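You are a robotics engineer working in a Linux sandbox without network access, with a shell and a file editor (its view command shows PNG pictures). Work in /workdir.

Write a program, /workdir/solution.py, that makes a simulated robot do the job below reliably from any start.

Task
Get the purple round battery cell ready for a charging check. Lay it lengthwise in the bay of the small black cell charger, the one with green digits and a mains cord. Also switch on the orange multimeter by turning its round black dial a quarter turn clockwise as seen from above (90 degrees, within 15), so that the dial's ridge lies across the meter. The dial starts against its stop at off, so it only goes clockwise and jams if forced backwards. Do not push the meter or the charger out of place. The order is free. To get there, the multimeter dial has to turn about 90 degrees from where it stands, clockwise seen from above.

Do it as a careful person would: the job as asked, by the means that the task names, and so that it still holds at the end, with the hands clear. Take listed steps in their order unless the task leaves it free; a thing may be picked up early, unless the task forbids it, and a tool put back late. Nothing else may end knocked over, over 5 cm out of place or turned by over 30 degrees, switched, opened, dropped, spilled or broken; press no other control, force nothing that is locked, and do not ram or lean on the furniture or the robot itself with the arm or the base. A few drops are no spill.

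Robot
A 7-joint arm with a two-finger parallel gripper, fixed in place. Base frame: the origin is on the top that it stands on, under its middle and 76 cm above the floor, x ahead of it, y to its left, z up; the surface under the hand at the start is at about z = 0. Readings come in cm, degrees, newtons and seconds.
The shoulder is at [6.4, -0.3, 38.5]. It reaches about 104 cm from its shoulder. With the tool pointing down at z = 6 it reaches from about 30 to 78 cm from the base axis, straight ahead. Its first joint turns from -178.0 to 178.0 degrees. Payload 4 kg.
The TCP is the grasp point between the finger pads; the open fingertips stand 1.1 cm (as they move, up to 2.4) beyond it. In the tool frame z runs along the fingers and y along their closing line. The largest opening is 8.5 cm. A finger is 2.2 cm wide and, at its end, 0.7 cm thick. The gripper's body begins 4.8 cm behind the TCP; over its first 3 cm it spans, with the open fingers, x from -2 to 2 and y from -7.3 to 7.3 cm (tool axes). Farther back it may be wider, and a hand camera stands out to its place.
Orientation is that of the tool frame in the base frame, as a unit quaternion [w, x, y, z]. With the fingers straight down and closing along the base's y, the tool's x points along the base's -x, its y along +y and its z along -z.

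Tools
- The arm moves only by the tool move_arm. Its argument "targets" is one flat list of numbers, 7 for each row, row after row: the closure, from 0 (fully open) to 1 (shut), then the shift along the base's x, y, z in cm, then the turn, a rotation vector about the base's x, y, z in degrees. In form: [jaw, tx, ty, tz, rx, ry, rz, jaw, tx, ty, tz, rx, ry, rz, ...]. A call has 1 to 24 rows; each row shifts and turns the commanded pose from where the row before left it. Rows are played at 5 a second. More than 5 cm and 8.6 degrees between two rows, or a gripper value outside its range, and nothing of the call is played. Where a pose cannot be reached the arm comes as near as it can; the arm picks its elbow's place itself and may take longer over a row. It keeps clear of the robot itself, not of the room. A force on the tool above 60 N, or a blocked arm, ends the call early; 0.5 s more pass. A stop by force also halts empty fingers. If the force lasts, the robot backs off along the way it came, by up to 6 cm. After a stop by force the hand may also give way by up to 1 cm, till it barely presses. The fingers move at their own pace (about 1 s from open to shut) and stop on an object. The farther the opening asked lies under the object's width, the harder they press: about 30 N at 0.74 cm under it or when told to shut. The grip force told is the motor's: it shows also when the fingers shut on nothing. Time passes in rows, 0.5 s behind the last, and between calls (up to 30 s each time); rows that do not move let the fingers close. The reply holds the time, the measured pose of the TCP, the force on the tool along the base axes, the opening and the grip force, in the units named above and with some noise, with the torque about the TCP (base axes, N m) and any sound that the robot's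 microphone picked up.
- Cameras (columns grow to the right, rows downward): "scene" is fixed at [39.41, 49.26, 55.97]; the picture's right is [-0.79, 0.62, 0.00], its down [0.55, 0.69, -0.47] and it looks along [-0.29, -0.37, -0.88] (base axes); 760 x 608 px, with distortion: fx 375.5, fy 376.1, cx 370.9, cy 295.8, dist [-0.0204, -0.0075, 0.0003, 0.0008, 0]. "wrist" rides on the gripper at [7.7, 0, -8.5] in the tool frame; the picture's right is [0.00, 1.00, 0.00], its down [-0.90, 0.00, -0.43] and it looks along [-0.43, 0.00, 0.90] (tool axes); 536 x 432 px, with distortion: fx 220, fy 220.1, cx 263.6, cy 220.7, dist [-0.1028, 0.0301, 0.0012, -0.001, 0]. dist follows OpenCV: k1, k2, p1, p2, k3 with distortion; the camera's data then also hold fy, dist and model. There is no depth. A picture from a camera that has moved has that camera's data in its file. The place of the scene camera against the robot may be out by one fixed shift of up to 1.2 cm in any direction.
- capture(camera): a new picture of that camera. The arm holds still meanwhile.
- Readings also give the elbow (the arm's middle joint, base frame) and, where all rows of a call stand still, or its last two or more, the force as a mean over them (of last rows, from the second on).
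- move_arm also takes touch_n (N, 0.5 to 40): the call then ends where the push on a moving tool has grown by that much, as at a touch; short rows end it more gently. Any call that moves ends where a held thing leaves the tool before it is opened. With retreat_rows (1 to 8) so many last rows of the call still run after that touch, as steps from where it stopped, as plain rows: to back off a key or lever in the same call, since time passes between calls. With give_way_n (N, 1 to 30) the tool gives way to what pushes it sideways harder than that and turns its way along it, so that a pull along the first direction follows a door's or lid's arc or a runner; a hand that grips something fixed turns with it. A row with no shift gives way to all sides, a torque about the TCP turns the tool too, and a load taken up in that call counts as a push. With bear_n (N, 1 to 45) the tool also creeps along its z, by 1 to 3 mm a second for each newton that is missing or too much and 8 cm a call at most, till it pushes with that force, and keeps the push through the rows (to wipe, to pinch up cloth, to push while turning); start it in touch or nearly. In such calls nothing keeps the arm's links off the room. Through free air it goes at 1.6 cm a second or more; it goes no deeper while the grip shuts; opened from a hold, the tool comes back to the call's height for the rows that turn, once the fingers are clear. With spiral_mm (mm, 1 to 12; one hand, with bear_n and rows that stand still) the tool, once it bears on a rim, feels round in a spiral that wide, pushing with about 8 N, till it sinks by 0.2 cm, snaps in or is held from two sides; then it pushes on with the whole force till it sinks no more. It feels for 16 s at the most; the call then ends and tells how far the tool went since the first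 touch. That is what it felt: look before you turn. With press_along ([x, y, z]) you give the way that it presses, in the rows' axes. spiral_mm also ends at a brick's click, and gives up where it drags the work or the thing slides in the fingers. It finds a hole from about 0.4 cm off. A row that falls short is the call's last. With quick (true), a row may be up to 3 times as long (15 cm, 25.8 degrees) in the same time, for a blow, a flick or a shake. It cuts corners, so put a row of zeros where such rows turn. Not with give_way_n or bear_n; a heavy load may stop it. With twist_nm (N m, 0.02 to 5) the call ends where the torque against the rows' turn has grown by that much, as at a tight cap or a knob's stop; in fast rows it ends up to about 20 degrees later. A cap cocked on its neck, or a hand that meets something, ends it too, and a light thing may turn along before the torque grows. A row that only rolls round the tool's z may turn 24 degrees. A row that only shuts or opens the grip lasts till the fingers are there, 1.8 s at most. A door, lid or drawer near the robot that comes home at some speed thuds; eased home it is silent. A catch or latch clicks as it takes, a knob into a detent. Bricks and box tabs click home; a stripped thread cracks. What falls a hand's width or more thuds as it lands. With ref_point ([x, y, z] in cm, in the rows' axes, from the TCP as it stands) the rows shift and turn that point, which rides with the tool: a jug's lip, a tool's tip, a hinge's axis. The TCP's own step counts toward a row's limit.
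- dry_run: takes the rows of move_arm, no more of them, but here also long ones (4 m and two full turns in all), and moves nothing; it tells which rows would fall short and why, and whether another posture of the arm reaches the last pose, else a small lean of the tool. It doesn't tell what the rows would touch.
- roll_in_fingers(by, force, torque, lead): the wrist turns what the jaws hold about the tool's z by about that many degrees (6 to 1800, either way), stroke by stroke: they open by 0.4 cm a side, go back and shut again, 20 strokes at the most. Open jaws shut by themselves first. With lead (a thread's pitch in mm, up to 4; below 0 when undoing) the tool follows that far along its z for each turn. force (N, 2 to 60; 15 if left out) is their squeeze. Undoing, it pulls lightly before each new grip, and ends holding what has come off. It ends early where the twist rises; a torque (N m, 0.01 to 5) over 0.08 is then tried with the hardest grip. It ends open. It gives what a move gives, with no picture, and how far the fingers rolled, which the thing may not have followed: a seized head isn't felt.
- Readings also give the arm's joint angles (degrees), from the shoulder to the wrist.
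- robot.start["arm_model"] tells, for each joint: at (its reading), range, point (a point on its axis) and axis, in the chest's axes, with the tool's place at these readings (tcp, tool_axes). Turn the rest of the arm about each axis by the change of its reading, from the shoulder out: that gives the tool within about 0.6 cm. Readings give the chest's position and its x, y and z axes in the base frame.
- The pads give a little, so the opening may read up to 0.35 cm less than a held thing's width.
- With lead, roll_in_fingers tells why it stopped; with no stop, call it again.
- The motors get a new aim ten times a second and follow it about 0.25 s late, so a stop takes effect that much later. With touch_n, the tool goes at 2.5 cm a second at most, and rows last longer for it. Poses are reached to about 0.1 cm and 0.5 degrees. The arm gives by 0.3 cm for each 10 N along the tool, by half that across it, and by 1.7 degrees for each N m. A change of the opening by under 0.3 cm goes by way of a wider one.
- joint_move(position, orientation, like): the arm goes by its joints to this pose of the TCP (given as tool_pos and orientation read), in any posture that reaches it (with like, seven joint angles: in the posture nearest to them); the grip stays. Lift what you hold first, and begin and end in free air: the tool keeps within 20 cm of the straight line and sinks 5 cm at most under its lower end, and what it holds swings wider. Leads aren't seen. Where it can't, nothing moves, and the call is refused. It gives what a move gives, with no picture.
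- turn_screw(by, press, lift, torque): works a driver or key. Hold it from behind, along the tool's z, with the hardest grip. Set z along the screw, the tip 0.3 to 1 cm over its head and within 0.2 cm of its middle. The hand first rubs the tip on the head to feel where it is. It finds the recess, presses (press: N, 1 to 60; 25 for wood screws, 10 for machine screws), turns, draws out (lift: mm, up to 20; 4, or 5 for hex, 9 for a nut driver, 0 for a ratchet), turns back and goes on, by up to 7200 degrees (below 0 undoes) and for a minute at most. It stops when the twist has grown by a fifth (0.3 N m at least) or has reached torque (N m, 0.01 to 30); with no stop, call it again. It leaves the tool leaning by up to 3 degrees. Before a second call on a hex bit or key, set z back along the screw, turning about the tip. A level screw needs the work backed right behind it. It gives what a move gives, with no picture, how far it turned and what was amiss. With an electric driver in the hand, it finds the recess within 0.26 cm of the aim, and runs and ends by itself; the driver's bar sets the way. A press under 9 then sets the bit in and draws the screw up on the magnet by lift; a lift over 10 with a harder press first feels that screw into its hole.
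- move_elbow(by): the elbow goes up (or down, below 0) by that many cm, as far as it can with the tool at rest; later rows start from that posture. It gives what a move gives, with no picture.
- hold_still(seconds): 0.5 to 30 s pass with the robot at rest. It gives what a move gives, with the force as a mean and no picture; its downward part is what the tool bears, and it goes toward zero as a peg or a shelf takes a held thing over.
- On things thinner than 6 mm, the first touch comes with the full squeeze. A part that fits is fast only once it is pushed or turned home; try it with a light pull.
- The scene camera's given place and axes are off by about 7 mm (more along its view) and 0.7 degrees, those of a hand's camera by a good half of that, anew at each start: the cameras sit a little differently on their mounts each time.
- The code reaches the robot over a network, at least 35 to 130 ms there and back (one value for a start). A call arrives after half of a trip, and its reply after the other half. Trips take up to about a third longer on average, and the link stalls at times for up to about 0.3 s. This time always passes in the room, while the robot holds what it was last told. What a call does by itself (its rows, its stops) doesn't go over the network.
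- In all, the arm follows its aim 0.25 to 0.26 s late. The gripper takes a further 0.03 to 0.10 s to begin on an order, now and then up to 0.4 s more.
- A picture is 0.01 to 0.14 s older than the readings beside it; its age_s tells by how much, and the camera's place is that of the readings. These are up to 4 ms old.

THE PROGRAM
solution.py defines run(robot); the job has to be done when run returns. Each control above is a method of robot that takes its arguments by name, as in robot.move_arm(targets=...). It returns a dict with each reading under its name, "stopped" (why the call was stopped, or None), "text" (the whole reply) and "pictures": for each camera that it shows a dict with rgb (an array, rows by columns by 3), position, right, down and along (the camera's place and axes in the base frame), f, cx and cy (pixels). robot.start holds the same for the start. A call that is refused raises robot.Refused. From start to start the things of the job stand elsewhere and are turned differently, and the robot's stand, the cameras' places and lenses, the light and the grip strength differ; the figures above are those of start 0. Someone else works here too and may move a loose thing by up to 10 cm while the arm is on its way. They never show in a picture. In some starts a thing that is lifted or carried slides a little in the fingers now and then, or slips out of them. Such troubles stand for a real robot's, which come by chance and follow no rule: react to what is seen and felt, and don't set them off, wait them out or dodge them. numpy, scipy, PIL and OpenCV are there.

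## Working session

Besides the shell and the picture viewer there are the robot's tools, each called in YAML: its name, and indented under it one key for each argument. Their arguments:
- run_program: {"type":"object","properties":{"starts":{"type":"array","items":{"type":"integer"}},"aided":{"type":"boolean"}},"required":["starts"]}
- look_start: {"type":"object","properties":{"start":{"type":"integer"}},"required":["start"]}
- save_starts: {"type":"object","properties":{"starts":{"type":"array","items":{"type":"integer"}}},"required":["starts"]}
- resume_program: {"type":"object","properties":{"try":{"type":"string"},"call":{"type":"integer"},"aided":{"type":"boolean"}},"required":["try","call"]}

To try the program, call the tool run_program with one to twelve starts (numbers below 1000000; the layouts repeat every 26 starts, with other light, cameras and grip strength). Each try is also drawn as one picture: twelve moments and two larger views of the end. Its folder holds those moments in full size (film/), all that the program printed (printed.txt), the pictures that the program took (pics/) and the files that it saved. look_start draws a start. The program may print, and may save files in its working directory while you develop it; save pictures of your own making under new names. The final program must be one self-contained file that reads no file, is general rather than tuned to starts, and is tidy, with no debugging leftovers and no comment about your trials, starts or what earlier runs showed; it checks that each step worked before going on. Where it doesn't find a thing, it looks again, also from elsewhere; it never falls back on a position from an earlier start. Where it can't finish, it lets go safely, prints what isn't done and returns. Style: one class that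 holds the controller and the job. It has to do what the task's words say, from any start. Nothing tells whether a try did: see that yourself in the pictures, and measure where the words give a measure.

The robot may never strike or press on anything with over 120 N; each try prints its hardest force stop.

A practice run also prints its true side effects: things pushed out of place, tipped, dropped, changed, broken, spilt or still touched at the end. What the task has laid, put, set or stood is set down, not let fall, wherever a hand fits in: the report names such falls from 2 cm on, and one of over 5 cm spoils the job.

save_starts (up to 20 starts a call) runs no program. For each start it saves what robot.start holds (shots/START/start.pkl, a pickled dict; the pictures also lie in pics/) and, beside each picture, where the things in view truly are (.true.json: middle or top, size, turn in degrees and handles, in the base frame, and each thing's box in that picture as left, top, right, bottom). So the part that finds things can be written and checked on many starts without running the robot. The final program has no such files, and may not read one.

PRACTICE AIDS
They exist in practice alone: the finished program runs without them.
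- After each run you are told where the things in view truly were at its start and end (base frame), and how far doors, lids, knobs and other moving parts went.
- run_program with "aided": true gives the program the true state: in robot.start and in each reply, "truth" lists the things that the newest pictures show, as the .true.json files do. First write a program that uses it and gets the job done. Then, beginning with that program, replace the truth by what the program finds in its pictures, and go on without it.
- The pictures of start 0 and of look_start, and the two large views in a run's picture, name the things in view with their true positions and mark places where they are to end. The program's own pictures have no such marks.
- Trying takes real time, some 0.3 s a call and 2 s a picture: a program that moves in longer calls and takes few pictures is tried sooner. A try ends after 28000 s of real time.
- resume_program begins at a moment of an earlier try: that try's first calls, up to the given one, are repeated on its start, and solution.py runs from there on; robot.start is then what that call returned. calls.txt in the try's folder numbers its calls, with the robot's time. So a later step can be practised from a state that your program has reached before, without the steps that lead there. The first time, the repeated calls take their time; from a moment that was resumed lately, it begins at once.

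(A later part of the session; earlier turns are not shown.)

run_program:
  starts: [0,3,5,9,10,11,12,13]
  aided: true

```text
start 0: the program ran to its end; ended at 118 s after 66 calls; force stops 0; side effects: none; picture: runs/013_start0/film.png
truly, at the start (base frame, cm): round cell middle [47.4, 28.2, 0.9], turned -13.0 degrees; cell charger bay top [29.5, 58.1, 1.0], turned 90.0 degrees; multimeter dial middle [52.9, 16.0, 2.9], turned to -0.0 degrees (shut 0.0, open 180.0); top left small parts cabinet drawer middle [39.4, 60.7, 21.5], slid to 0.0 (shut 0.0, open 12.5); top second small parts cabinet drawer middle [46.3, 60.7, 21.5], slid to 0.0 (shut 0.0, open 12.5); second left small parts cabinet drawer middle [39.4, 60.7, 15.2], slid to 0.0 (shut 0.0, open 12.5); second second small parts cabinet drawer middle [46.3, 60.7, 15.2], slid to 0.0 (shut 0.0, open 12.5); top third small parts cabinet drawer middle [53.3, 60.7, 21.5], slid to 0.0 (shut 0.0, open 12.5); soldering station middle [21.0, 42.0, 4.0], turned 90.0 degrees; soldering heat dial middle [27.7, 43.5, 2.4], turned to -100.0 degrees (shut -100.0, open 100.0); soldering station switch middle [28.0, 38.6, 1.5], turned to -22.0 degrees (shut -22.0, open 22.0); third left small parts cabinet drawer middle [39.4, 60.7, 8.9], slid to 0.0 (shut 0.0, open 12.5); soldering iron cord middle [33.5, 35.5, 0.5]; second third small parts cabinet drawer middle [53.3, 60.7, 15.2], slid to 0.0 (shut 0.0, open 12.5); third second small parts cabinet drawer middle [46.3, 60.7, 8.9], slid to 0.0 (shut 0.0, open 12.5); top right small parts cabinet drawer middle [60.2, 60.7, 21.5], slid to 0.0 (shut 0.0, open 12.5)
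truly, at the end (base frame, cm): round cell middle [29.6, 58.3, 1.9], turned -90.0 degrees; cell charger bay top [29.5, 58.2, 1.0], turned 90.0 degrees; multimeter dial middle [52.9, 15.8, 2.9], turned to 89.6 degrees (shut 0.0, open 180.0); soldering iron cord middle [33.5, 35.5, 0.5]; soldering station switch middle [28.0, 38.6, 1.5], turned to -22.0 degrees (shut -22.0, open 22.0); soldering heat dial middle [27.7, 43.5, 2.4], turned to -100.0 degrees (shut -100.0, open 100.0); soldering station middle [21.0, 42.0, 4.0], turned 90.0 degrees; soldering iron middle [25.0, 21.4, 2.5], turned -90.0 degrees; cell charger sprung contact middle [29.5, 54.6, 2.0], slid to 0.18 (shut 0.0, open 0.4); soldering iron stand middle [25.0, 20.0, 1.9], turned -90.0 degrees; cell charger middle [29.5, 56.6, 1.3], turned 0.0 degrees; third left small parts cabinet drawer middle [39.4, 60.7, 8.9], slid to 0.0 (shut 0.0, open 12.5); second left small parts cabinet drawer middle [39.4, 60.7, 15.2], slid to 0.0 (shut 0.0, open 12.5); bottom left small parts cabinet drawer middle [39.4, 60.7, 2.6], slid to 0.0 (shut 0.0, open 12.5); third second small parts cabinet drawer middle [46.3, 60.7, 8.9], slid to 0.0 (shut 0.0, open 12.5); second second small parts cabinet drawer middle [46.3, 60.7, 15.2], slid to 0.0 (shut 0.0, open 12.5)
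truly, parts that move: multimeter dial turns from 0 (shut) to 180 (open) degrees: -0 at the start, -0.6 to 90 on the way, 89.6 at the end; top left small parts cabinet drawer slides from 0 (shut) to 125 (open) mm: 0 at the start, 0 to 0 on the way, 0 at the end; top second small parts cabinet drawer slides from 0 (shut) to 125 (open) mm: 0 at the start, 0 to 0 on the way, 0 at the end; second left small parts cabinet drawer slides from 0 (shut) to 125 (open) mm: 0 at the start, 0 to 0 on the way, 0 at the end; second second small parts cabinet drawer slides from 0 (shut) to 125 (open) mm: 0 at the start, 0 to 0 on the way, 0 at the end; top third small parts cabinet drawer slides from 0 (shut) to 125 (open) mm: 0 at the start, 0 to 0 on the way, 0 at the end; soldering heat dial turns from -100 (shut) to 100 (open) degrees: -100 at the start, -100 to -100 on the way, -100 at the end; soldering station switch turns from -22 (shut) to 22 (open) degrees: -22 at the start, -22 to -22 on the way, -22 at the end
Done: the meter is on and the cell lies in the charger.

start 3: the program ran to its end; ended at 119 s after 69 calls; force stops 0; side effects: none; picture: runs/013_start3/film.png
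truly, at the start (base frame, cm): round cell middle [43.7, 17.4, 0.9], turned 92.0 degrees; cell charger bay top [29.5, 53.1, 1.0], turned 90.0 degrees; multimeter dial middle [52.9, 11.0, 2.9], turned to -0.0 degrees (shut 0.0, open 180.0); alcohol spray trigger middle [19.0, -8.1, 18.0], turned to -0.0 degrees (shut 0.0, open 20.0); test probe middle [49.0, -10.0, 0.5], turned 180.0 degrees; test probe middle [49.0, -3.0, 0.5], turned -180.0 degrees; toothbrush middle [38.0, -4.0, 0.8], turned 98.0 degrees; alcohol spray middle [19.0, -5.0, 11.2], turned 90.0 degrees; flux brush middle [33.5, -2.0, 0.5], turned 94.0 degrees; tissue scrap middle [45.7, -23.1, 0.2], its own corners [[46.7, -26.4, 0.1], [47.1, -21.7, 0.5], [44.0, -20.7, 0.1], [43.7, -24.3, 0.2]], 100% lying open; bright round cell middle [40.9, -28.6, 2.5], turned 70.0 degrees; folded bubble wrap middle [35.7, -23.6, 0.8], turned 73.0 degrees; test lead plug middle [56.7, 11.0, 2.6], turned 90.0 degrees; card reader case lid middle [40.8, -27.5, 1.5], turned 117.0 degrees; enamel wire middle [41.9, -29.2, 2.2]; multimeter middle [52.0, 11.0, 1.3], turned 90.0 degrees
truly, at the end (base frame, cm): round cell middle [29.4, 53.3, 1.9], turned -92.0 degrees; cell charger bay top [29.2, 53.2, 1.0], turned 88.0 degrees; soldering iron cord middle [33.4, 30.5, 0.5]; soldering station switch middle [28.0, 33.6, 1.5], turned to -22.0 degrees (shut -22.0, open 22.0); soldering heat dial middle [27.7, 38.5, 2.4], turned to -100.0 degrees (shut -100.0, open 100.0); soldering station middle [21.0, 37.0, 4.0], turned 90.0 degrees; soldering iron middle [25.0, 16.4, 2.5], turned -90.0 degrees; soldering iron stand middle [25.0, 15.0, 1.9], turned -90.0 degrees; cell charger sprung contact middle [29.0, 49.6, 2.0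], slid to 0.18 (shut 0.0, open 0.4); cell charger middle [29.1, 51.6, 1.3], turned -2.0 degrees; third left small parts cabinet drawer middle [39.4, 55.7, 8.9], slid to 0.0 (shut 0.0, open 12.5); second left small parts cabinet drawer middle [39.4, 55.7, 15.2], slid to 0.0 (shut 0.0, open 12.5); bottom left small parts cabinet drawer middle [39.4, 55.7, 2.6], slid to 0.0 (shut 0.0, open 12.5); third second small parts cabinet drawer middle [46.3, 55.7, 8.9], slid to 0.0 (shut 0.0, open 12.5); top left small parts cabinet drawer middle [39.4, 55.7, 21.5], slid to 0.0 (shut 0.0, open 12.5); second second small parts cabinet drawer middle [46.3, 55.7, 15.2], slid to 0.0 (shut 0.0, open 12.5)
truly, parts that move: multimeter dial turns from 0 (shut) to 180 (open) degrees: -0 at the start, -0.1 to 89.5 on the way, 89.5 at the end; alcohol spray trigger turns from 0 (shut) to 20 (open) degrees: -0 at the start, -0 to -0 on the way, -0 at the end; soldering station switch turns from -22 (shut) to 22 (open) degrees: -22 at the start, -22 to -22 on the way, -22 at the end; top second small parts cabinet drawer slides from 0 (shut) to 125 (open) mm: 0 at the start, 0 to 0 on the way, 0 at the end; top left small parts cabinet drawer slides from 0 (shut) to 125 (open) mm: 0 at the start, 0 to 0 on the way, 0 at the end; second left small parts cabinet drawer slides from 0 (shut) to 125 (open) mm: 0 at the start, 0 to 0 on the way, 0 at the end; soldering heat dial turns from -100 (shut) to 100 (open) degrees: -100 at the start, -100 to -100 on the way, -100 at the end; second second small parts cabinet drawer slides from 0 (shut) to 125 (open) mm: 0 at the start, 0 to 0 on the way, 0 at the end
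Done: the meter is on and the cell lies in the charger.

start 5: the program ran to its end; ended at 127 s after 82 calls; force stops 0; side effects: none; picture: runs/013_start5/film.png
truly, at the start (base frame, cm): round cell middle [42.6, 18.0, 0.9], turned -4.0 degrees; cell charger bay top [29.5, 53.1, 1.0], turned 90.0 degrees; multimeter dial middle [52.9, 11.0, 2.9], turned to -0.0 degrees (shut 0.0, open 180.0); top left small parts cabinet drawer middle [39.4, 55.7, 21.5], slid to 0.0 (shut 0.0, open 12.5); second left small parts cabinet drawer middle [39.4, 55.7, 15.2], slid to 0.0 (shut 0.0, open 12.5); soldering station plug middle [18.0, 63.8, 7.0], turned 0.0 degrees; top second small parts cabinet drawer middle [46.3, 55.7, 21.5], slid to 0.0 (shut 0.0, open 12.5); cell charger plug middle [29.5, 63.8, 7.0], turned 0.0 degrees; third left small parts cabinet drawer middle [39.4, 55.7, 8.9], slid to 0.0 (shut 0.0, open 12.5); soldering station middle [21.0, 37.0, 4.0], turned 90.0 degrees; cell charger sprung contact middle [29.5, 49.8, 2.0], slid to -0.0 (shut 0.0, open 0.4); second second small parts cabinet drawer middle [46.3, 55.7, 15.2], slid to 0.0 (shut 0.0, open 12.5); soldering station cord middle [17.3, 53.7, 0.7]; cell charger middle [29.5, 51.5, 1.3], turned 0.0 degrees; soldering heat dial middle [27.7, 38.5, 2.4], turned to -100.0 degrees (shut -100.0, open 100.0); cell charger cord middle [29.4, 60.9, 1.3]
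truly, at the end (base frame, cm): round cell middle [29.4, 53.3, 1.9], turned -90.0 degrees; cell charger bay top [29.4, 53.2, 1.0], turned 90.0 degrees; multimeter dial middle [52.9, 10.9, 2.9], turned to 89.3 degrees (shut 0.0, open 180.0); soldering iron cord middle [33.4, 30.5, 0.5]; soldering station switch middle [28.0, 33.6, 1.5], turned to -22.0 degrees (shut -22.0, open 22.0); soldering heat dial middle [27.7, 38.5, 2.4], turned to -100.0 degrees (shut -100.0, open 100.0); soldering station middle [21.0, 37.0, 4.0], turned 90.0 degrees; soldering iron middle [25.0, 16.4, 2.5], turned -90.0 degrees; soldering iron stand middle [25.0, 15.0, 1.9], turned -90.0 degrees; cell charger middle [29.4, 51.5, 1.3], turned 0.0 degrees; third left small parts cabinet drawer middle [39.4, 55.7, 8.9], slid to 0.0 (shut 0.0, open 12.5); second left small parts cabinet drawer middle [39.4, 55.7, 15.2], slid to 0.0 (shut 0.0, open 12.5); bottom left small parts cabinet drawer middle [39.4, 55.7, 2.6], slid to 0.0 (shut 0.0, open 12.5); third second small parts cabinet drawer middle [46.3, 55.7, 8.9], slid to 0.0 (shut 0.0, open 12.5); spare phone battery middle [46.3, 55.9, 7.7], turned -180.0 degrees; second second small parts cabinet drawer middle [46.3, 55.7, 15.2], slid to 0.0 (shut 0.0, open 12.5)
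truly, parts that move: multimeter dial turns from 0 (shut) to 180 (open) degrees: -0 at the start, -0.8 to 89.3 on the way, 89.3 at the end; top left small parts cabinet drawer slides from 0 (shut) to 125 (open) mm: 0 at the start, 0 to 0 on the way, 0 at the end; second left small parts cabinet drawer slides from 0 (shut) to 125 (open) mm: 0 at the start, 0 to 0 on the way, 0 at the end; top second small parts cabinet drawer slides from 0 (shut) to 125 (open) mm: 0 at the start, 0 to 0 on the way, 0 at the end; third left small parts cabinet drawer slides from 0 (shut) to 125 (open) mm: 0 at the start, 0 to 0 on the way, 0 at the end; cell charger sprung contact slides from 0 (shut) to 4 (open) mm: -0 at the start, -0 to 1.9 on the way, 1.8 at the end; second second small parts cabinet drawer slides from 0 (shut) to 125 (open) mm: 0 at the start, 0 to 0 on the way, 0 at the end; soldering heat dial turns from -100 (shut) to 100 (open) degrees: -100 at the start, -100 to -100 on the way, -100 at the end
Not done: the meter is not switched on (the dial could not be made out).

start 9: the program ran to its end; ended at 146 s after 89 calls; force stops 0; side effects: none; picture: runs/013_start9/film.png
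truly, at the start (base frame, cm): round cell middle [53.2, 19.8, 0.9], turned -164.0 degrees; cell charger bay top [29.5, 53.1, 1.0], turned 90.0 degrees; multimeter dial middle [52.9, 11.0, 2.9], turned to -0.0 degrees (shut 0.0, open 180.0); top left small parts cabinet drawer middle [39.4, 55.7, 21.5], slid to 0.0 (shut 0.0, open 12.5); top second small parts cabinet drawer middle [46.3, 55.7, 21.5], slid to 0.0 (shut 0.0, open 12.5); top third small parts cabinet drawer middle [53.3, 55.7, 21.5], slid to 0.0 (shut 0.0, open 12.5); second left small parts cabinet drawer middle [39.4, 55.7, 15.2], slid to 0.0 (shut 0.0, open 12.5); second second small parts cabinet drawer middle [46.3, 55.7, 15.2], slid to 0.0 (shut 0.0, open 12.5); top right small parts cabinet drawer middle [60.2, 55.7, 21.5], slid to 0.0 (shut 0.0, open 12.5); second third small parts cabinet drawer middle [53.3, 55.7, 15.2], slid to 0.0 (shut 0.0, open 12.5); spare port board middle [53.3, 55.8, 13.9], turned 90.0 degrees; third left small parts cabinet drawer middle [39.4, 55.7, 8.9], slid to 0.0 (shut 0.0, open 12.5); third second small parts cabinet drawer middle [46.3, 55.7, 8.9], slid to 0.0 (shut 0.0, open 12.5); second right small parts cabinet drawer middle [60.2, 55.7, 15.2], slid to 0.0 (shut 0.0, open 12.5); spare phone battery middle [46.3, 55.9, 7.7], turned 180.0 degrees; soldering iron cord middle [33.5, 30.5, 0.5]
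truly, at the end (base frame, cm): round cell middle [29.6, 53.3, 1.9], turned -90.0 degrees; multimeter dial middle [52.9, 11.0, 2.9], turned to 89.1 degrees (shut 0.0, open 180.0); soldering iron cord middle [33.5, 30.5, 0.5]; soldering station switch middle [28.0, 33.6, 1.5], turned to -22.0 degrees (shut -22.0, open 22.0); soldering heat dial middle [27.7, 38.5, 2.4], turned to -100.0 degrees (shut -100.0, open 100.0); soldering station middle [21.0, 37.0, 4.0], turned 90.0 degrees; soldering iron middle [25.0, 16.4, 2.5], turned -90.0 degrees; soldering iron stand middle [25.0, 15.0, 1.9], turned -90.0 degrees; cell charger middle [29.5, 51.5, 1.3], turned 0.0 degrees; third left small parts cabinet drawer middle [39.4, 55.7, 8.9], slid to 0.0 (shut 0.0, open 12.5); second left small parts cabinet drawer middle [39.4, 55.7, 15.2], slid to 0.0 (shut 0.0, open 12.5); bottom left small parts cabinet drawer middle [39.4, 55.7, 2.6], slid to 0.0 (shut 0.0, open 12.5); multimeter middle [52.0, 11.0, 1.3], turned 90.0 degrees; third second small parts cabinet drawer middle [46.3, 55.7, 8.9], slid to 0.0 (shut 0.0, open 12.5); spare phone battery middle [46.3, 55.9, 7.7], turned 180.0 degrees; second second small parts cabinet drawer middle [46.3, 55.7, 15.2], slid to 0.0 (shut 0.0, open 12.5)
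truly, parts that move: multimeter dial turns from 0 (shut) to 180 (open) degrees: -0 at the start, -0 to 90 on the way, 89.1 at the end; top left small parts cabinet drawer slides from 0 (shut) to 125 (open) mm: 0 at the start, 0 to 0 on the way, 0 at the end; top second small parts cabinet drawer slides from 0 (shut) to 125 (open) mm: 0 at the start, 0 to 0 on the way, 0 at the end; top third small parts cabinet drawer slides from 0 (shut) to 125 (open) mm: 0 at the start, 0 to 0 on the way, 0 at the end; second left small parts cabinet drawer slides from 0 (shut) to 125 (open) mm: 0 at the start, 0 to 0 on the way, 0 at the end; second second small parts cabinet drawer slides from 0 (shut) to 125 (open) mm: 0 at the start, 0 to 0 on the way, 0 at the end; top right small parts cabinet drawer slides from 0 (shut) to 125 (open) mm: 0 at the start, 0 to 0 on the way, 0 at the end; second third small parts cabinet drawer slides from 0 (shut) to 125 (open) mm: 0 at the start, 0 to 0 on the way, 0 at the end
Done: the meter is on and the cell lies in the charger.

start 10: the program ran to its end; ended at 188 s after 152 calls; force stops 3, the hardest at 60 N; side effects: none; picture: runs/013_start10/film.png
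truly, at the start (base frame, cm): round cell middle [40.7, 7.4, 0.9], turned -121.0 degrees; cell charger bay top [29.5, 48.1, 1.0], turned 90.0 degrees; multimeter dial middle [52.9, 6.0, 2.9], turned to -0.0 degrees (shut 0.0, open 180.0); test lead plug middle [56.7, 6.0, 2.6], turned 90.0 degrees; test lead plug middle [56.7, 7.7, 2.6], turned 90.0 degrees; multimeter middle [52.0, 6.0, 1.3], turned 90.0 degrees; test probe middle [49.0, -8.0, 0.5], turned -180.0 degrees; test probe middle [49.0, -15.0, 0.5], turned 180.0 degrees; toothbrush middle [38.0, -9.0, 0.8], turned 98.0 degrees; flux brush middle [33.5, -7.0, 0.5], turned 94.0 degrees; test lead middle [63.4, -6.3, -4.6]; soldering iron middle [25.0, 11.4, 2.5], turned -90.0 degrees; soldering iron cord middle [33.4, 25.5, 0.5]; soldering iron stand middle [25.0, 10.0, 1.9], turned -90.0 degrees; alcohol spray middle [19.0, -10.0, 11.2], turned 90.0 degrees
truly, at the end (base frame, cm): round cell middle [28.9, 48.2, 2.5], turned -100.0 degrees; cell charger bay top [29.4, 48.2, 1.0], turned 91.0 degrees; multimeter dial middle [52.8, 6.2, 2.9], turned to 90.2 degrees (shut 0.0, open 180.0); cell charger sprung contact middle [29.5, 44.8, 2.0], slid to -0.0 (shut 0.0, open 0.4); cell charger middle [29.5, 46.5, 1.3], turned 1.0 degrees; cell charger plug middle [29.5, 58.8, 7.0], turned 0.0 degrees; cell charger cord middle [29.3, 55.9, 1.3]; third left small parts cabinet drawer middle [39.4, 50.7, 8.9], slid to 0.0 (shut 0.0, open 12.5); bottom left small parts cabinet drawer middle [39.4, 50.7, 2.6], slid to 0.0 (shut 0.0, open 12.5); soldering station cord middle [17.3, 48.7, 0.7]; soldering station plug middle [18.0, 58.8, 7.0], turned 0.0 degrees; bottom second small parts cabinet drawer middle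 [46.3, 50.7, 2.6], slid to 0.0 (shut 0.0, open 12.5); soldering station middle [21.0, 32.0, 4.0], turned 90.0 degrees; top second small parts cabinet drawer middle [46.3, 50.7, 21.5], slid to 0.0 (shut 0.0, open 12.5); soldering iron cord middle [33.4, 25.5, 0.5]; top third small parts cabinet drawer middle [53.3, 50.7, 21.5], slid to 0.0 (shut 0.0, open 12.5)
truly, parts that move: multimeter dial turns from 0 (shut) to 180 (open) degrees: -0 at the start, -0 to 90.3 on the way, 90.2 at the end; top second small parts cabinet drawer slides from 0 (shut) to 125 (open) mm: 0 at the start, 0 to 0 on the way, 0 at the end; top left small parts cabinet drawer slides from 0 (shut) to 125 (open) mm: 0 at the start, 0 to 0 on the way, 0 at the end; top third small parts cabinet drawer slides from 0 (shut) to 125 (open) mm: 0 at the start, 0 to 0 on the way, 0 at the end; soldering station switch turns from -22 (shut) to 22 (open) degrees: -22 at the start, -22 to -22 on the way, -22 at the end; soldering heat dial turns from -100 (shut) to 100 (open) degrees: -100 at the start, -100 to -100 on the way, -100 at the end; top right small parts cabinet drawer slides from 0 (shut) to 125 (open) mm: 0 at the start, 0 to 0 on the way, 0 at the end; second second small parts cabinet drawer slides from 0 (shut) to 125 (open) mm: 0 at the start, 0 to 0 on the way, 0 at the end
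Not done: the cell is not seated in the charger (the cell could not be grasped).

start 11: the program ran to its end; ended at 129 s after 79 calls; force stops 0; side effects: none; picture: runs/013_start11/film.png
truly, at the start (base frame, cm): round cell middle [43.9, 19.5, 0.9], turned -54.0 degrees; cell charger bay top [29.5, 53.1, 1.0], turned 90.0 degrees; multimeter dial middle [52.9, 11.0, 2.9], turned to -0.0 degrees (shut 0.0, open 180.0); test lead plug middle [56.7, 11.0, 2.6], turned 90.0 degrees; test lead plug middle [56.7, 12.7, 2.6], turned 90.0 degrees; multimeter middle [52.0, 11.0, 1.3], turned 90.0 degrees; test probe middle [49.0, -3.0, 0.5], turned -180.0 degrees; test probe middle [49.0, -10.0, 0.5], turned 180.0 degrees; toothbrush middle [38.0, -4.0, 0.8], turned 98.0 degrees; flux brush middle [33.5, -2.0, 0.5], turned 94.0 degrees; test lead middle [63.4, -1.3, -4.6]; alcohol spray trigger middle [19.0, -8.1, 18.0], turned to -0.0 degrees (shut 0.0, open 20.0); alcohol spray middle [19.0, -5.0, 11.2], turned 90.0 degrees; tissue scrap middle [45.7, -23.1, 0.2], its own corners [[46.7, -26.4, 0.1], [47.1, -21.7, 0.5], [44.0, -20.7, 0.1], [43.7, -24.3, 0.2]], 100% lying open; soldering iron middle [25.0, 16.4, 2.5], turned -90.0 degrees; soldering iron stand middle [25.0, 15.0, 1.9], turned -90.0 degrees
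truly, at the end (base frame, cm): multimeter dial middle [52.8, 11.0, 2.9], turned to 89.9 degrees (shut 0.0, open 180.0); soldering iron cord middle [33.4, 30.5, 0.5]; soldering station switch middle [28.0, 33.6, 1.5], turned to -22.0 degrees (shut -22.0, open 22.0); soldering heat dial middle [27.7, 38.5, 2.4], turned to -100.0 degrees (shut -100.0, open 100.0); soldering station middle [21.0, 37.0, 4.0], turned 90.0 degrees; soldering iron middle [25.0, 16.4, 2.5], turned -90.0 degrees; soldering iron stand middle [25.0, 15.0, 1.9], turned -90.0 degrees; cell charger middle [29.4, 51.6, 1.3], turned 0.0 degrees; third left small parts cabinet drawer middle [39.4, 55.7, 8.9], slid to 0.0 (shut 0.0, open 12.5); second left small parts cabinet drawer middle [39.4, 55.7, 15.2], slid to 0.0 (shut 0.0, open 12.5); bottom left small parts cabinet drawer middle [39.4, 55.7, 2.6], slid to 0.0 (shut 0.0, open 12.5); third second small parts cabinet drawer middle [46.3, 55.7, 8.9], slid to 0.0 (shut 0.0, open 12.5); spare phone battery middle [46.3, 55.9, 7.7], turned -180.0 degrees; second second small parts cabinet drawer middle [46.3, 55.7, 15.2], slid to 0.0 (shut 0.0, open 12.5); top left small parts cabinet drawer middle [39.4, 55.7, 21.5], slid to 0.0 (shut 0.0, open 12.5); multimeter middle [51.9, 11.0, 1.3], turned 90.0 degrees
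truly, parts that move: multimeter dial turns from 0 (shut) to 180 (open) degrees: -0 at the start, -0.1 to 89.9 on the way, 89.9 at the end; alcohol spray trigger turns from 0 (shut) to 20 (open) degrees: -0 at the start, -0 to -0 on the way, -0 at the end; top second small parts cabinet drawer slides from 0 (shut) to 125 (open) mm: 0 at the start, 0 to 0 on the way, 0 at the end; top left small parts cabinet drawer slides from 0 (shut) to 125 (open) mm: 0 at the start, 0 to 0 on the way, 0 at the end; second left small parts cabinet drawer slides from 0 (shut) to 125 (open) mm: 0 at the start, 0 to 0 on the way, 0 at the end; soldering heat dial turns from -100 (shut) to 100 (open) degrees: -100 at the start, -100 to -100 on the way, -100 at the end; second second small parts cabinet drawer slides from 0 (shut) to 125 (open) mm: 0 at the start, 0 to 0 on the way, 0 at the end; third left small parts cabinet drawer slides from 0 (shut) to 125 (open) mm: 0 at the start, 0 to 0 on the way, 0 at the end
Done: the meter is on and the cell lies in the charger.

start 12: the program ran to its end; ended at 114 s after 67 calls; force stops 0; side effects: none; picture: runs/013_start12/film.png
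truly, at the start (base frame, cm): round cell middle [50.4, 13.1, 0.9], turned 48.0 degrees; cell charger bay top [29.5, 63.1, 1.0], turned 90.0 degrees; multimeter dial middle [52.9, 21.0, 2.9], turned to -0.0 degrees (shut 0.0, open 180.0); test lead plug middle [56.7, 22.7, 2.6], turned 90.0 degrees; multimeter middle [52.0, 21.0, 1.3], turned 90.0 degrees; test lead plug middle [56.7, 21.0, 2.6], turned 90.0 degrees; soldering iron middle [25.0, 26.4, 2.5], turned -90.0 degrees; soldering iron stand middle [25.0, 25.0, 1.9], turned -90.0 degrees; soldering iron cord middle [33.4, 40.5, 0.5]; flux brush middle [33.5, 8.0, 0.5], turned 94.0 degrees; test probe middle [49.0, 7.0, 0.5], turned -180.0 degrees; toothbrush middle [38.0, 6.0, 0.8], turned 98.0 degrees; alcohol spray middle [19.0, 5.0, 11.2], turned 90.0 degrees; soldering station switch middle [28.0, 43.6, 1.5], turned to -22.0 degrees (shut -22.0, open 22.0); soldering heat dial middle [27.7, 48.5, 2.4], turned to -100.0 degrees (shut -100.0, open 100.0); test probe middle [49.0, 0.0, 0.5], turned 180.0 degrees
truly, at the end (base frame, cm): round cell middle [29.4, 63.3, 1.9], turned -90.0 degrees; cell charger bay top [29.4, 63.2, 1.0], turned 90.0 degrees; soldering iron cord middle [33.4, 40.5, 0.5]; soldering station switch middle [28.0, 43.6, 1.5], turned to -22.0 degrees (shut -22.0, open 22.0); soldering heat dial middle [27.7, 48.5, 2.4], turned to -100.0 degrees (shut -100.0, open 100.0); soldering station middle [21.0, 47.0, 4.0], turned 90.0 degrees; soldering iron middle [25.0, 26.4, 2.5], turned -90.0 degrees; soldering iron stand middle [25.0, 25.0, 1.9], turned -90.0 degrees; cell charger middle [29.4, 61.5, 1.3], turned 0.0 degrees; second left small parts cabinet drawer middle [39.3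, 65.7, 15.2], slid to 0.0 (shut 0.0, open 12.5); bottom left small parts cabinet drawer middle [39.3, 65.7, 2.6], slid to 0.0 (shut 0.0, open 12.5); third second small parts cabinet drawer middle [46.3, 65.7, 8.9], slid to 0.0 (shut 0.0, open 12.5); spare phone battery middle [46.3, 65.9, 7.7], turned -180.0 degrees; top left small parts cabinet drawer middle [39.3, 65.7, 21.5], slid to 0.0 (shut 0.0, open 12.5); multimeter middle [52.0, 21.1, 1.3], turned 90.0 degrees; top second small parts cabinet drawer middle [46.3, 65.7, 21.5], slid to 0.0 (shut 0.0, open 12.5)
truly, parts that move: multimeter dial turns from 0 (shut) to 180 (open) degrees: -0 at the start, -0 to 90.4 on the way, 90.4 at the end; soldering station switch turns from -22 (shut) to 22 (open) degrees: -22 at the start, -22 to -22 on the way, -22 at the end; soldering heat dial turns from -100 (shut) to 100 (open) degrees: -100 at the start, -100 to -100 on the way, -100 at the end; alcohol spray trigger turns from 0 (shut) to 20 (open) degrees: -0 at the start, -0 to -0 on the way, -0 at the end; top left small parts cabinet drawer slides from 0 (shut) to 125 (open) mm: 0 at the start, 0 to 0 on the way, 0 at the end; second left small parts cabinet drawer slides from 0 (shut) to 125 (open) mm: 0 at the start, 0 to 0 on the way, 0 at the end; top second small parts cabinet drawer slides from 0 (shut) to 125 (open) mm: 0 at the start, 0 to 0 on the way, 0 at the end; cell charger sprung contact slides from 0 (shut) to 4 (open) mm: -0 at the start, -0 to 1.9 on the way, 1.8 at the end
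Done: the meter is on and the cell lies in the charger.

start 13: the program ran to its end; ended at 157 s after 101 calls; force stops 0; side effects: none; picture: runs/013_start13/film.png
truly, at the start (base frame, cm): round cell middle [48.9, 20.7, 0.9], turned 83.0 degrees; cell charger bay top [29.5, 53.1, 1.0], turned 90.0 degrees; multimeter dial middle [52.9, 11.0, 2.9], turned to -0.0 degrees (shut 0.0, open 180.0); top left small parts cabinet drawer middle [39.4, 55.7, 21.5], slid to 0.0 (shut 0.0, open 12.5); second left small parts cabinet drawer middle [39.4, 55.7, 15.2], slid to 0.0 (shut 0.0, open 12.5); top second small parts cabinet drawer middle [46.3, 55.7, 21.5], slid to 0.0 (shut 0.0, open 12.5); soldering station middle [21.0, 37.0, 4.0], turned 90.0 degrees; soldering heat dial middle [27.7, 38.5, 2.4], turned to -100.0 degrees (shut -100.0, open 100.0); second second small parts cabinet drawer middle [46.3, 55.7, 15.2], slid to 0.0 (shut 0.0, open 12.5); third left small parts cabinet drawer middle [39.4, 55.7, 8.9], slid to 0.0 (shut 0.0, open 12.5); soldering iron cord middle [33.5, 30.5, 0.5]; top third small parts cabinet drawer middle [53.3, 55.7, 21.5], slid to 0.0 (shut 0.0, open 12.5); soldering iron middle [25.0, 16.4, 2.5], turned -90.0 degrees; cell charger middle [29.5, 51.5, 1.3], turned 0.0 degrees; third second small parts cabinet drawer middle [46.3, 55.7, 8.9], slid to 0.0 (shut 0.0, open 12.5); second third small parts cabinet drawer middle [53.3, 55.7, 15.2], slid to 0.0 (shut 0.0, open 12.5)
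truly, at the end (base frame, cm): round cell middle [29.4, 53.3, 1.9], turned -91.0 degrees; cell charger bay top [29.2, 53.2, 1.0], turned 89.0 degrees; multimeter dial middle [52.9, 11.1, 2.9], turned to 90.4 degrees (shut 0.0, open 180.0); soldering iron cord middle [33.5, 30.5, 0.5]; soldering station switch middle [28.0, 33.6, 1.5], turned to -22.0 degrees (shut -22.0, open 22.0); soldering heat dial middle [27.7, 38.5, 2.4], turned to -100.0 degrees (shut -100.0, open 100.0); soldering station middle [21.0, 37.0, 4.0], turned 90.0 degrees; soldering iron middle [25.0, 16.4, 2.5], turned -90.0 degrees; soldering iron stand middle [25.0, 15.0, 1.9], turned -90.0 degrees; cell charger middle [29.2, 51.5, 1.3], turned -1.0 degrees; third left small parts cabinet drawer middle [39.4, 55.7, 8.9], slid to 0.0 (shut 0.0, open 12.5); second left small parts cabinet drawer middle [39.4, 55.7, 15.2], slid to 0.0 (shut 0.0, open 12.5); bottom left small parts cabinet drawer middle [39.4, 55.7, 2.6], slid to 0.0 (shut 0.0, open 12.5); multimeter middle [52.0, 11.1, 1.3], turned 90.0 degrees; third second small parts cabinet drawer middle [46.3, 55.7, 8.9], slid to 0.0 (shut 0.0, open 12.5); top left small parts cabinet drawer middle [39.4, 55.7, 21.5], slid to 0.0 (shut 0.0, open 12.5)
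truly, parts that move: multimeter dial turns from 0 (shut) to 180 (open) degrees: -0 at the start, -0 to 90.4 on the way, 90.4 at the end; top left small parts cabinet drawer slides from 0 (shut) to 125 (open) mm: 0 at the start, 0 to 0 on the way, 0 at the end; second left small parts cabinet drawer slides from 0 (shut) to 125 (open) mm: 0 at the start, 0 to 0 on the way, 0 at the end; top second small parts cabinet drawer slides from 0 (shut) to 125 (open) mm: 0 at the start, 0 to 0 on the way, 0 at the end; soldering heat dial turns from -100 (shut) to 100 (open) degrees: -100 at the start, -100 to -100 on the way, -100 at the end; second second small parts cabinet drawer slides from 0 (shut) to 125 (open) mm: 0 at the start, 0 to 0 on the way, 0 at the end; third left small parts cabinet drawer slides from 0 (shut) to 125 (open) mm: 0 at the start, 0 to 0 on the way, 0 at the end; top third small parts cabinet drawer slides from 0 (shut) to 125 (open) mm: 0 at the start, 0 to 0 on the way, 0 at the end
Done: the meter is on and the cell lies in the charger.
```

```bash
cd /workdir/dev; python summ.py 013
```

```text
013_start0 cell[47.4,28.2]-13 plus_=0.47 grip[0.1,0.0,1.8]@[47.27,28.15,2.66] ins4.5 cell_=True press=-0.02 cell_=True seat_=True
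013_start3 cell[43.7,17.4]92 plus_=0.64 grip[0.1,-0.0,1.8]@[43.65,17.27,2.67] ins4.47 cell_=True press=-0.03 cell_=True seat_=True
013_start5 cell[42.6,18.0]-4 plus_=0.56 grip[0.2,0.0,1.7]@[42.46,18.15,2.64] ins4.5 cell_=True press=0.06 cell_=True seat_=True
013_start9 cell[53.2,19.8]-164 plus_=0.06 plus_=0.58 cell[58.3,18.2]-167 plus_=0.47 grip[0.1,-0.0,1.8]@[58.4,18.12,2.65] ins4.49 cell_=True press=0.01 cell_=True seat_=True
013_start10 cell[40.7,7.4]-121 plus_=0.08 plus_=0.58 cell[43.3,0.0]-116 plus_=0.57 grip[-0.1,0.0,1.8]@[43.3,-0.07,2.68] SLIDE#62[-0.0,-0.0,2.5]@[35.77,26.19,8.21] ins5.75 #74STOP@[28.99,47.98,6.51] stopped in row 1: the held thing left the tool; the command plus_=0.52 #86STOP@[29.01,47.28,8.0] stopped in row 1: the force on the tool passed its limit at plus_=0.59 #95STOP@[28.91,47.32,7.34] stopped in row 1: the force on the tool passed its limit at plus_=0.59 #106STOP@[28.69,48.45,6.57] stopped in row 1: the arm was blocked (hand on something ou plus_=0.61 #119STOP@[28.72,46.49,7.37] stopped in row 1: the force on the tool passed its limit at plus_=0.61 plus_=0.60 plus_=0.58
013_start11 cell[43.9,19.5]-54 plus_=0.54 grip[0.1,0.0,1.7]@[43.77,19.6,2.64] ins4.51 cell_=True press=-0.03 cell_=True seat_=True
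013_start12 cell[50.4,13.1]48 plus_=0.48 grip[-0.0,-0.0,1.8]@[50.35,13.19,2.68] ins4.5 cell_=True press=-0.01 cell_=True seat_=True
013_start13 cell[48.9,20.7]83 plus_=0.66 grip[0.0,0.0,1.7]@[48.98,20.68,2.64] cell[47.9,21.2]36 plus_=0.61 grip[-0.1,-0.0,1.8]@[47.98,21.23,2.66] cell[38.1,40.7]-91 plus_=0.62 grip[0.1,-0.0,1.7]@[38.16,40.75,2.59] ins4.47 cell_=True press=-0.03 cell_=True seat_=True
```

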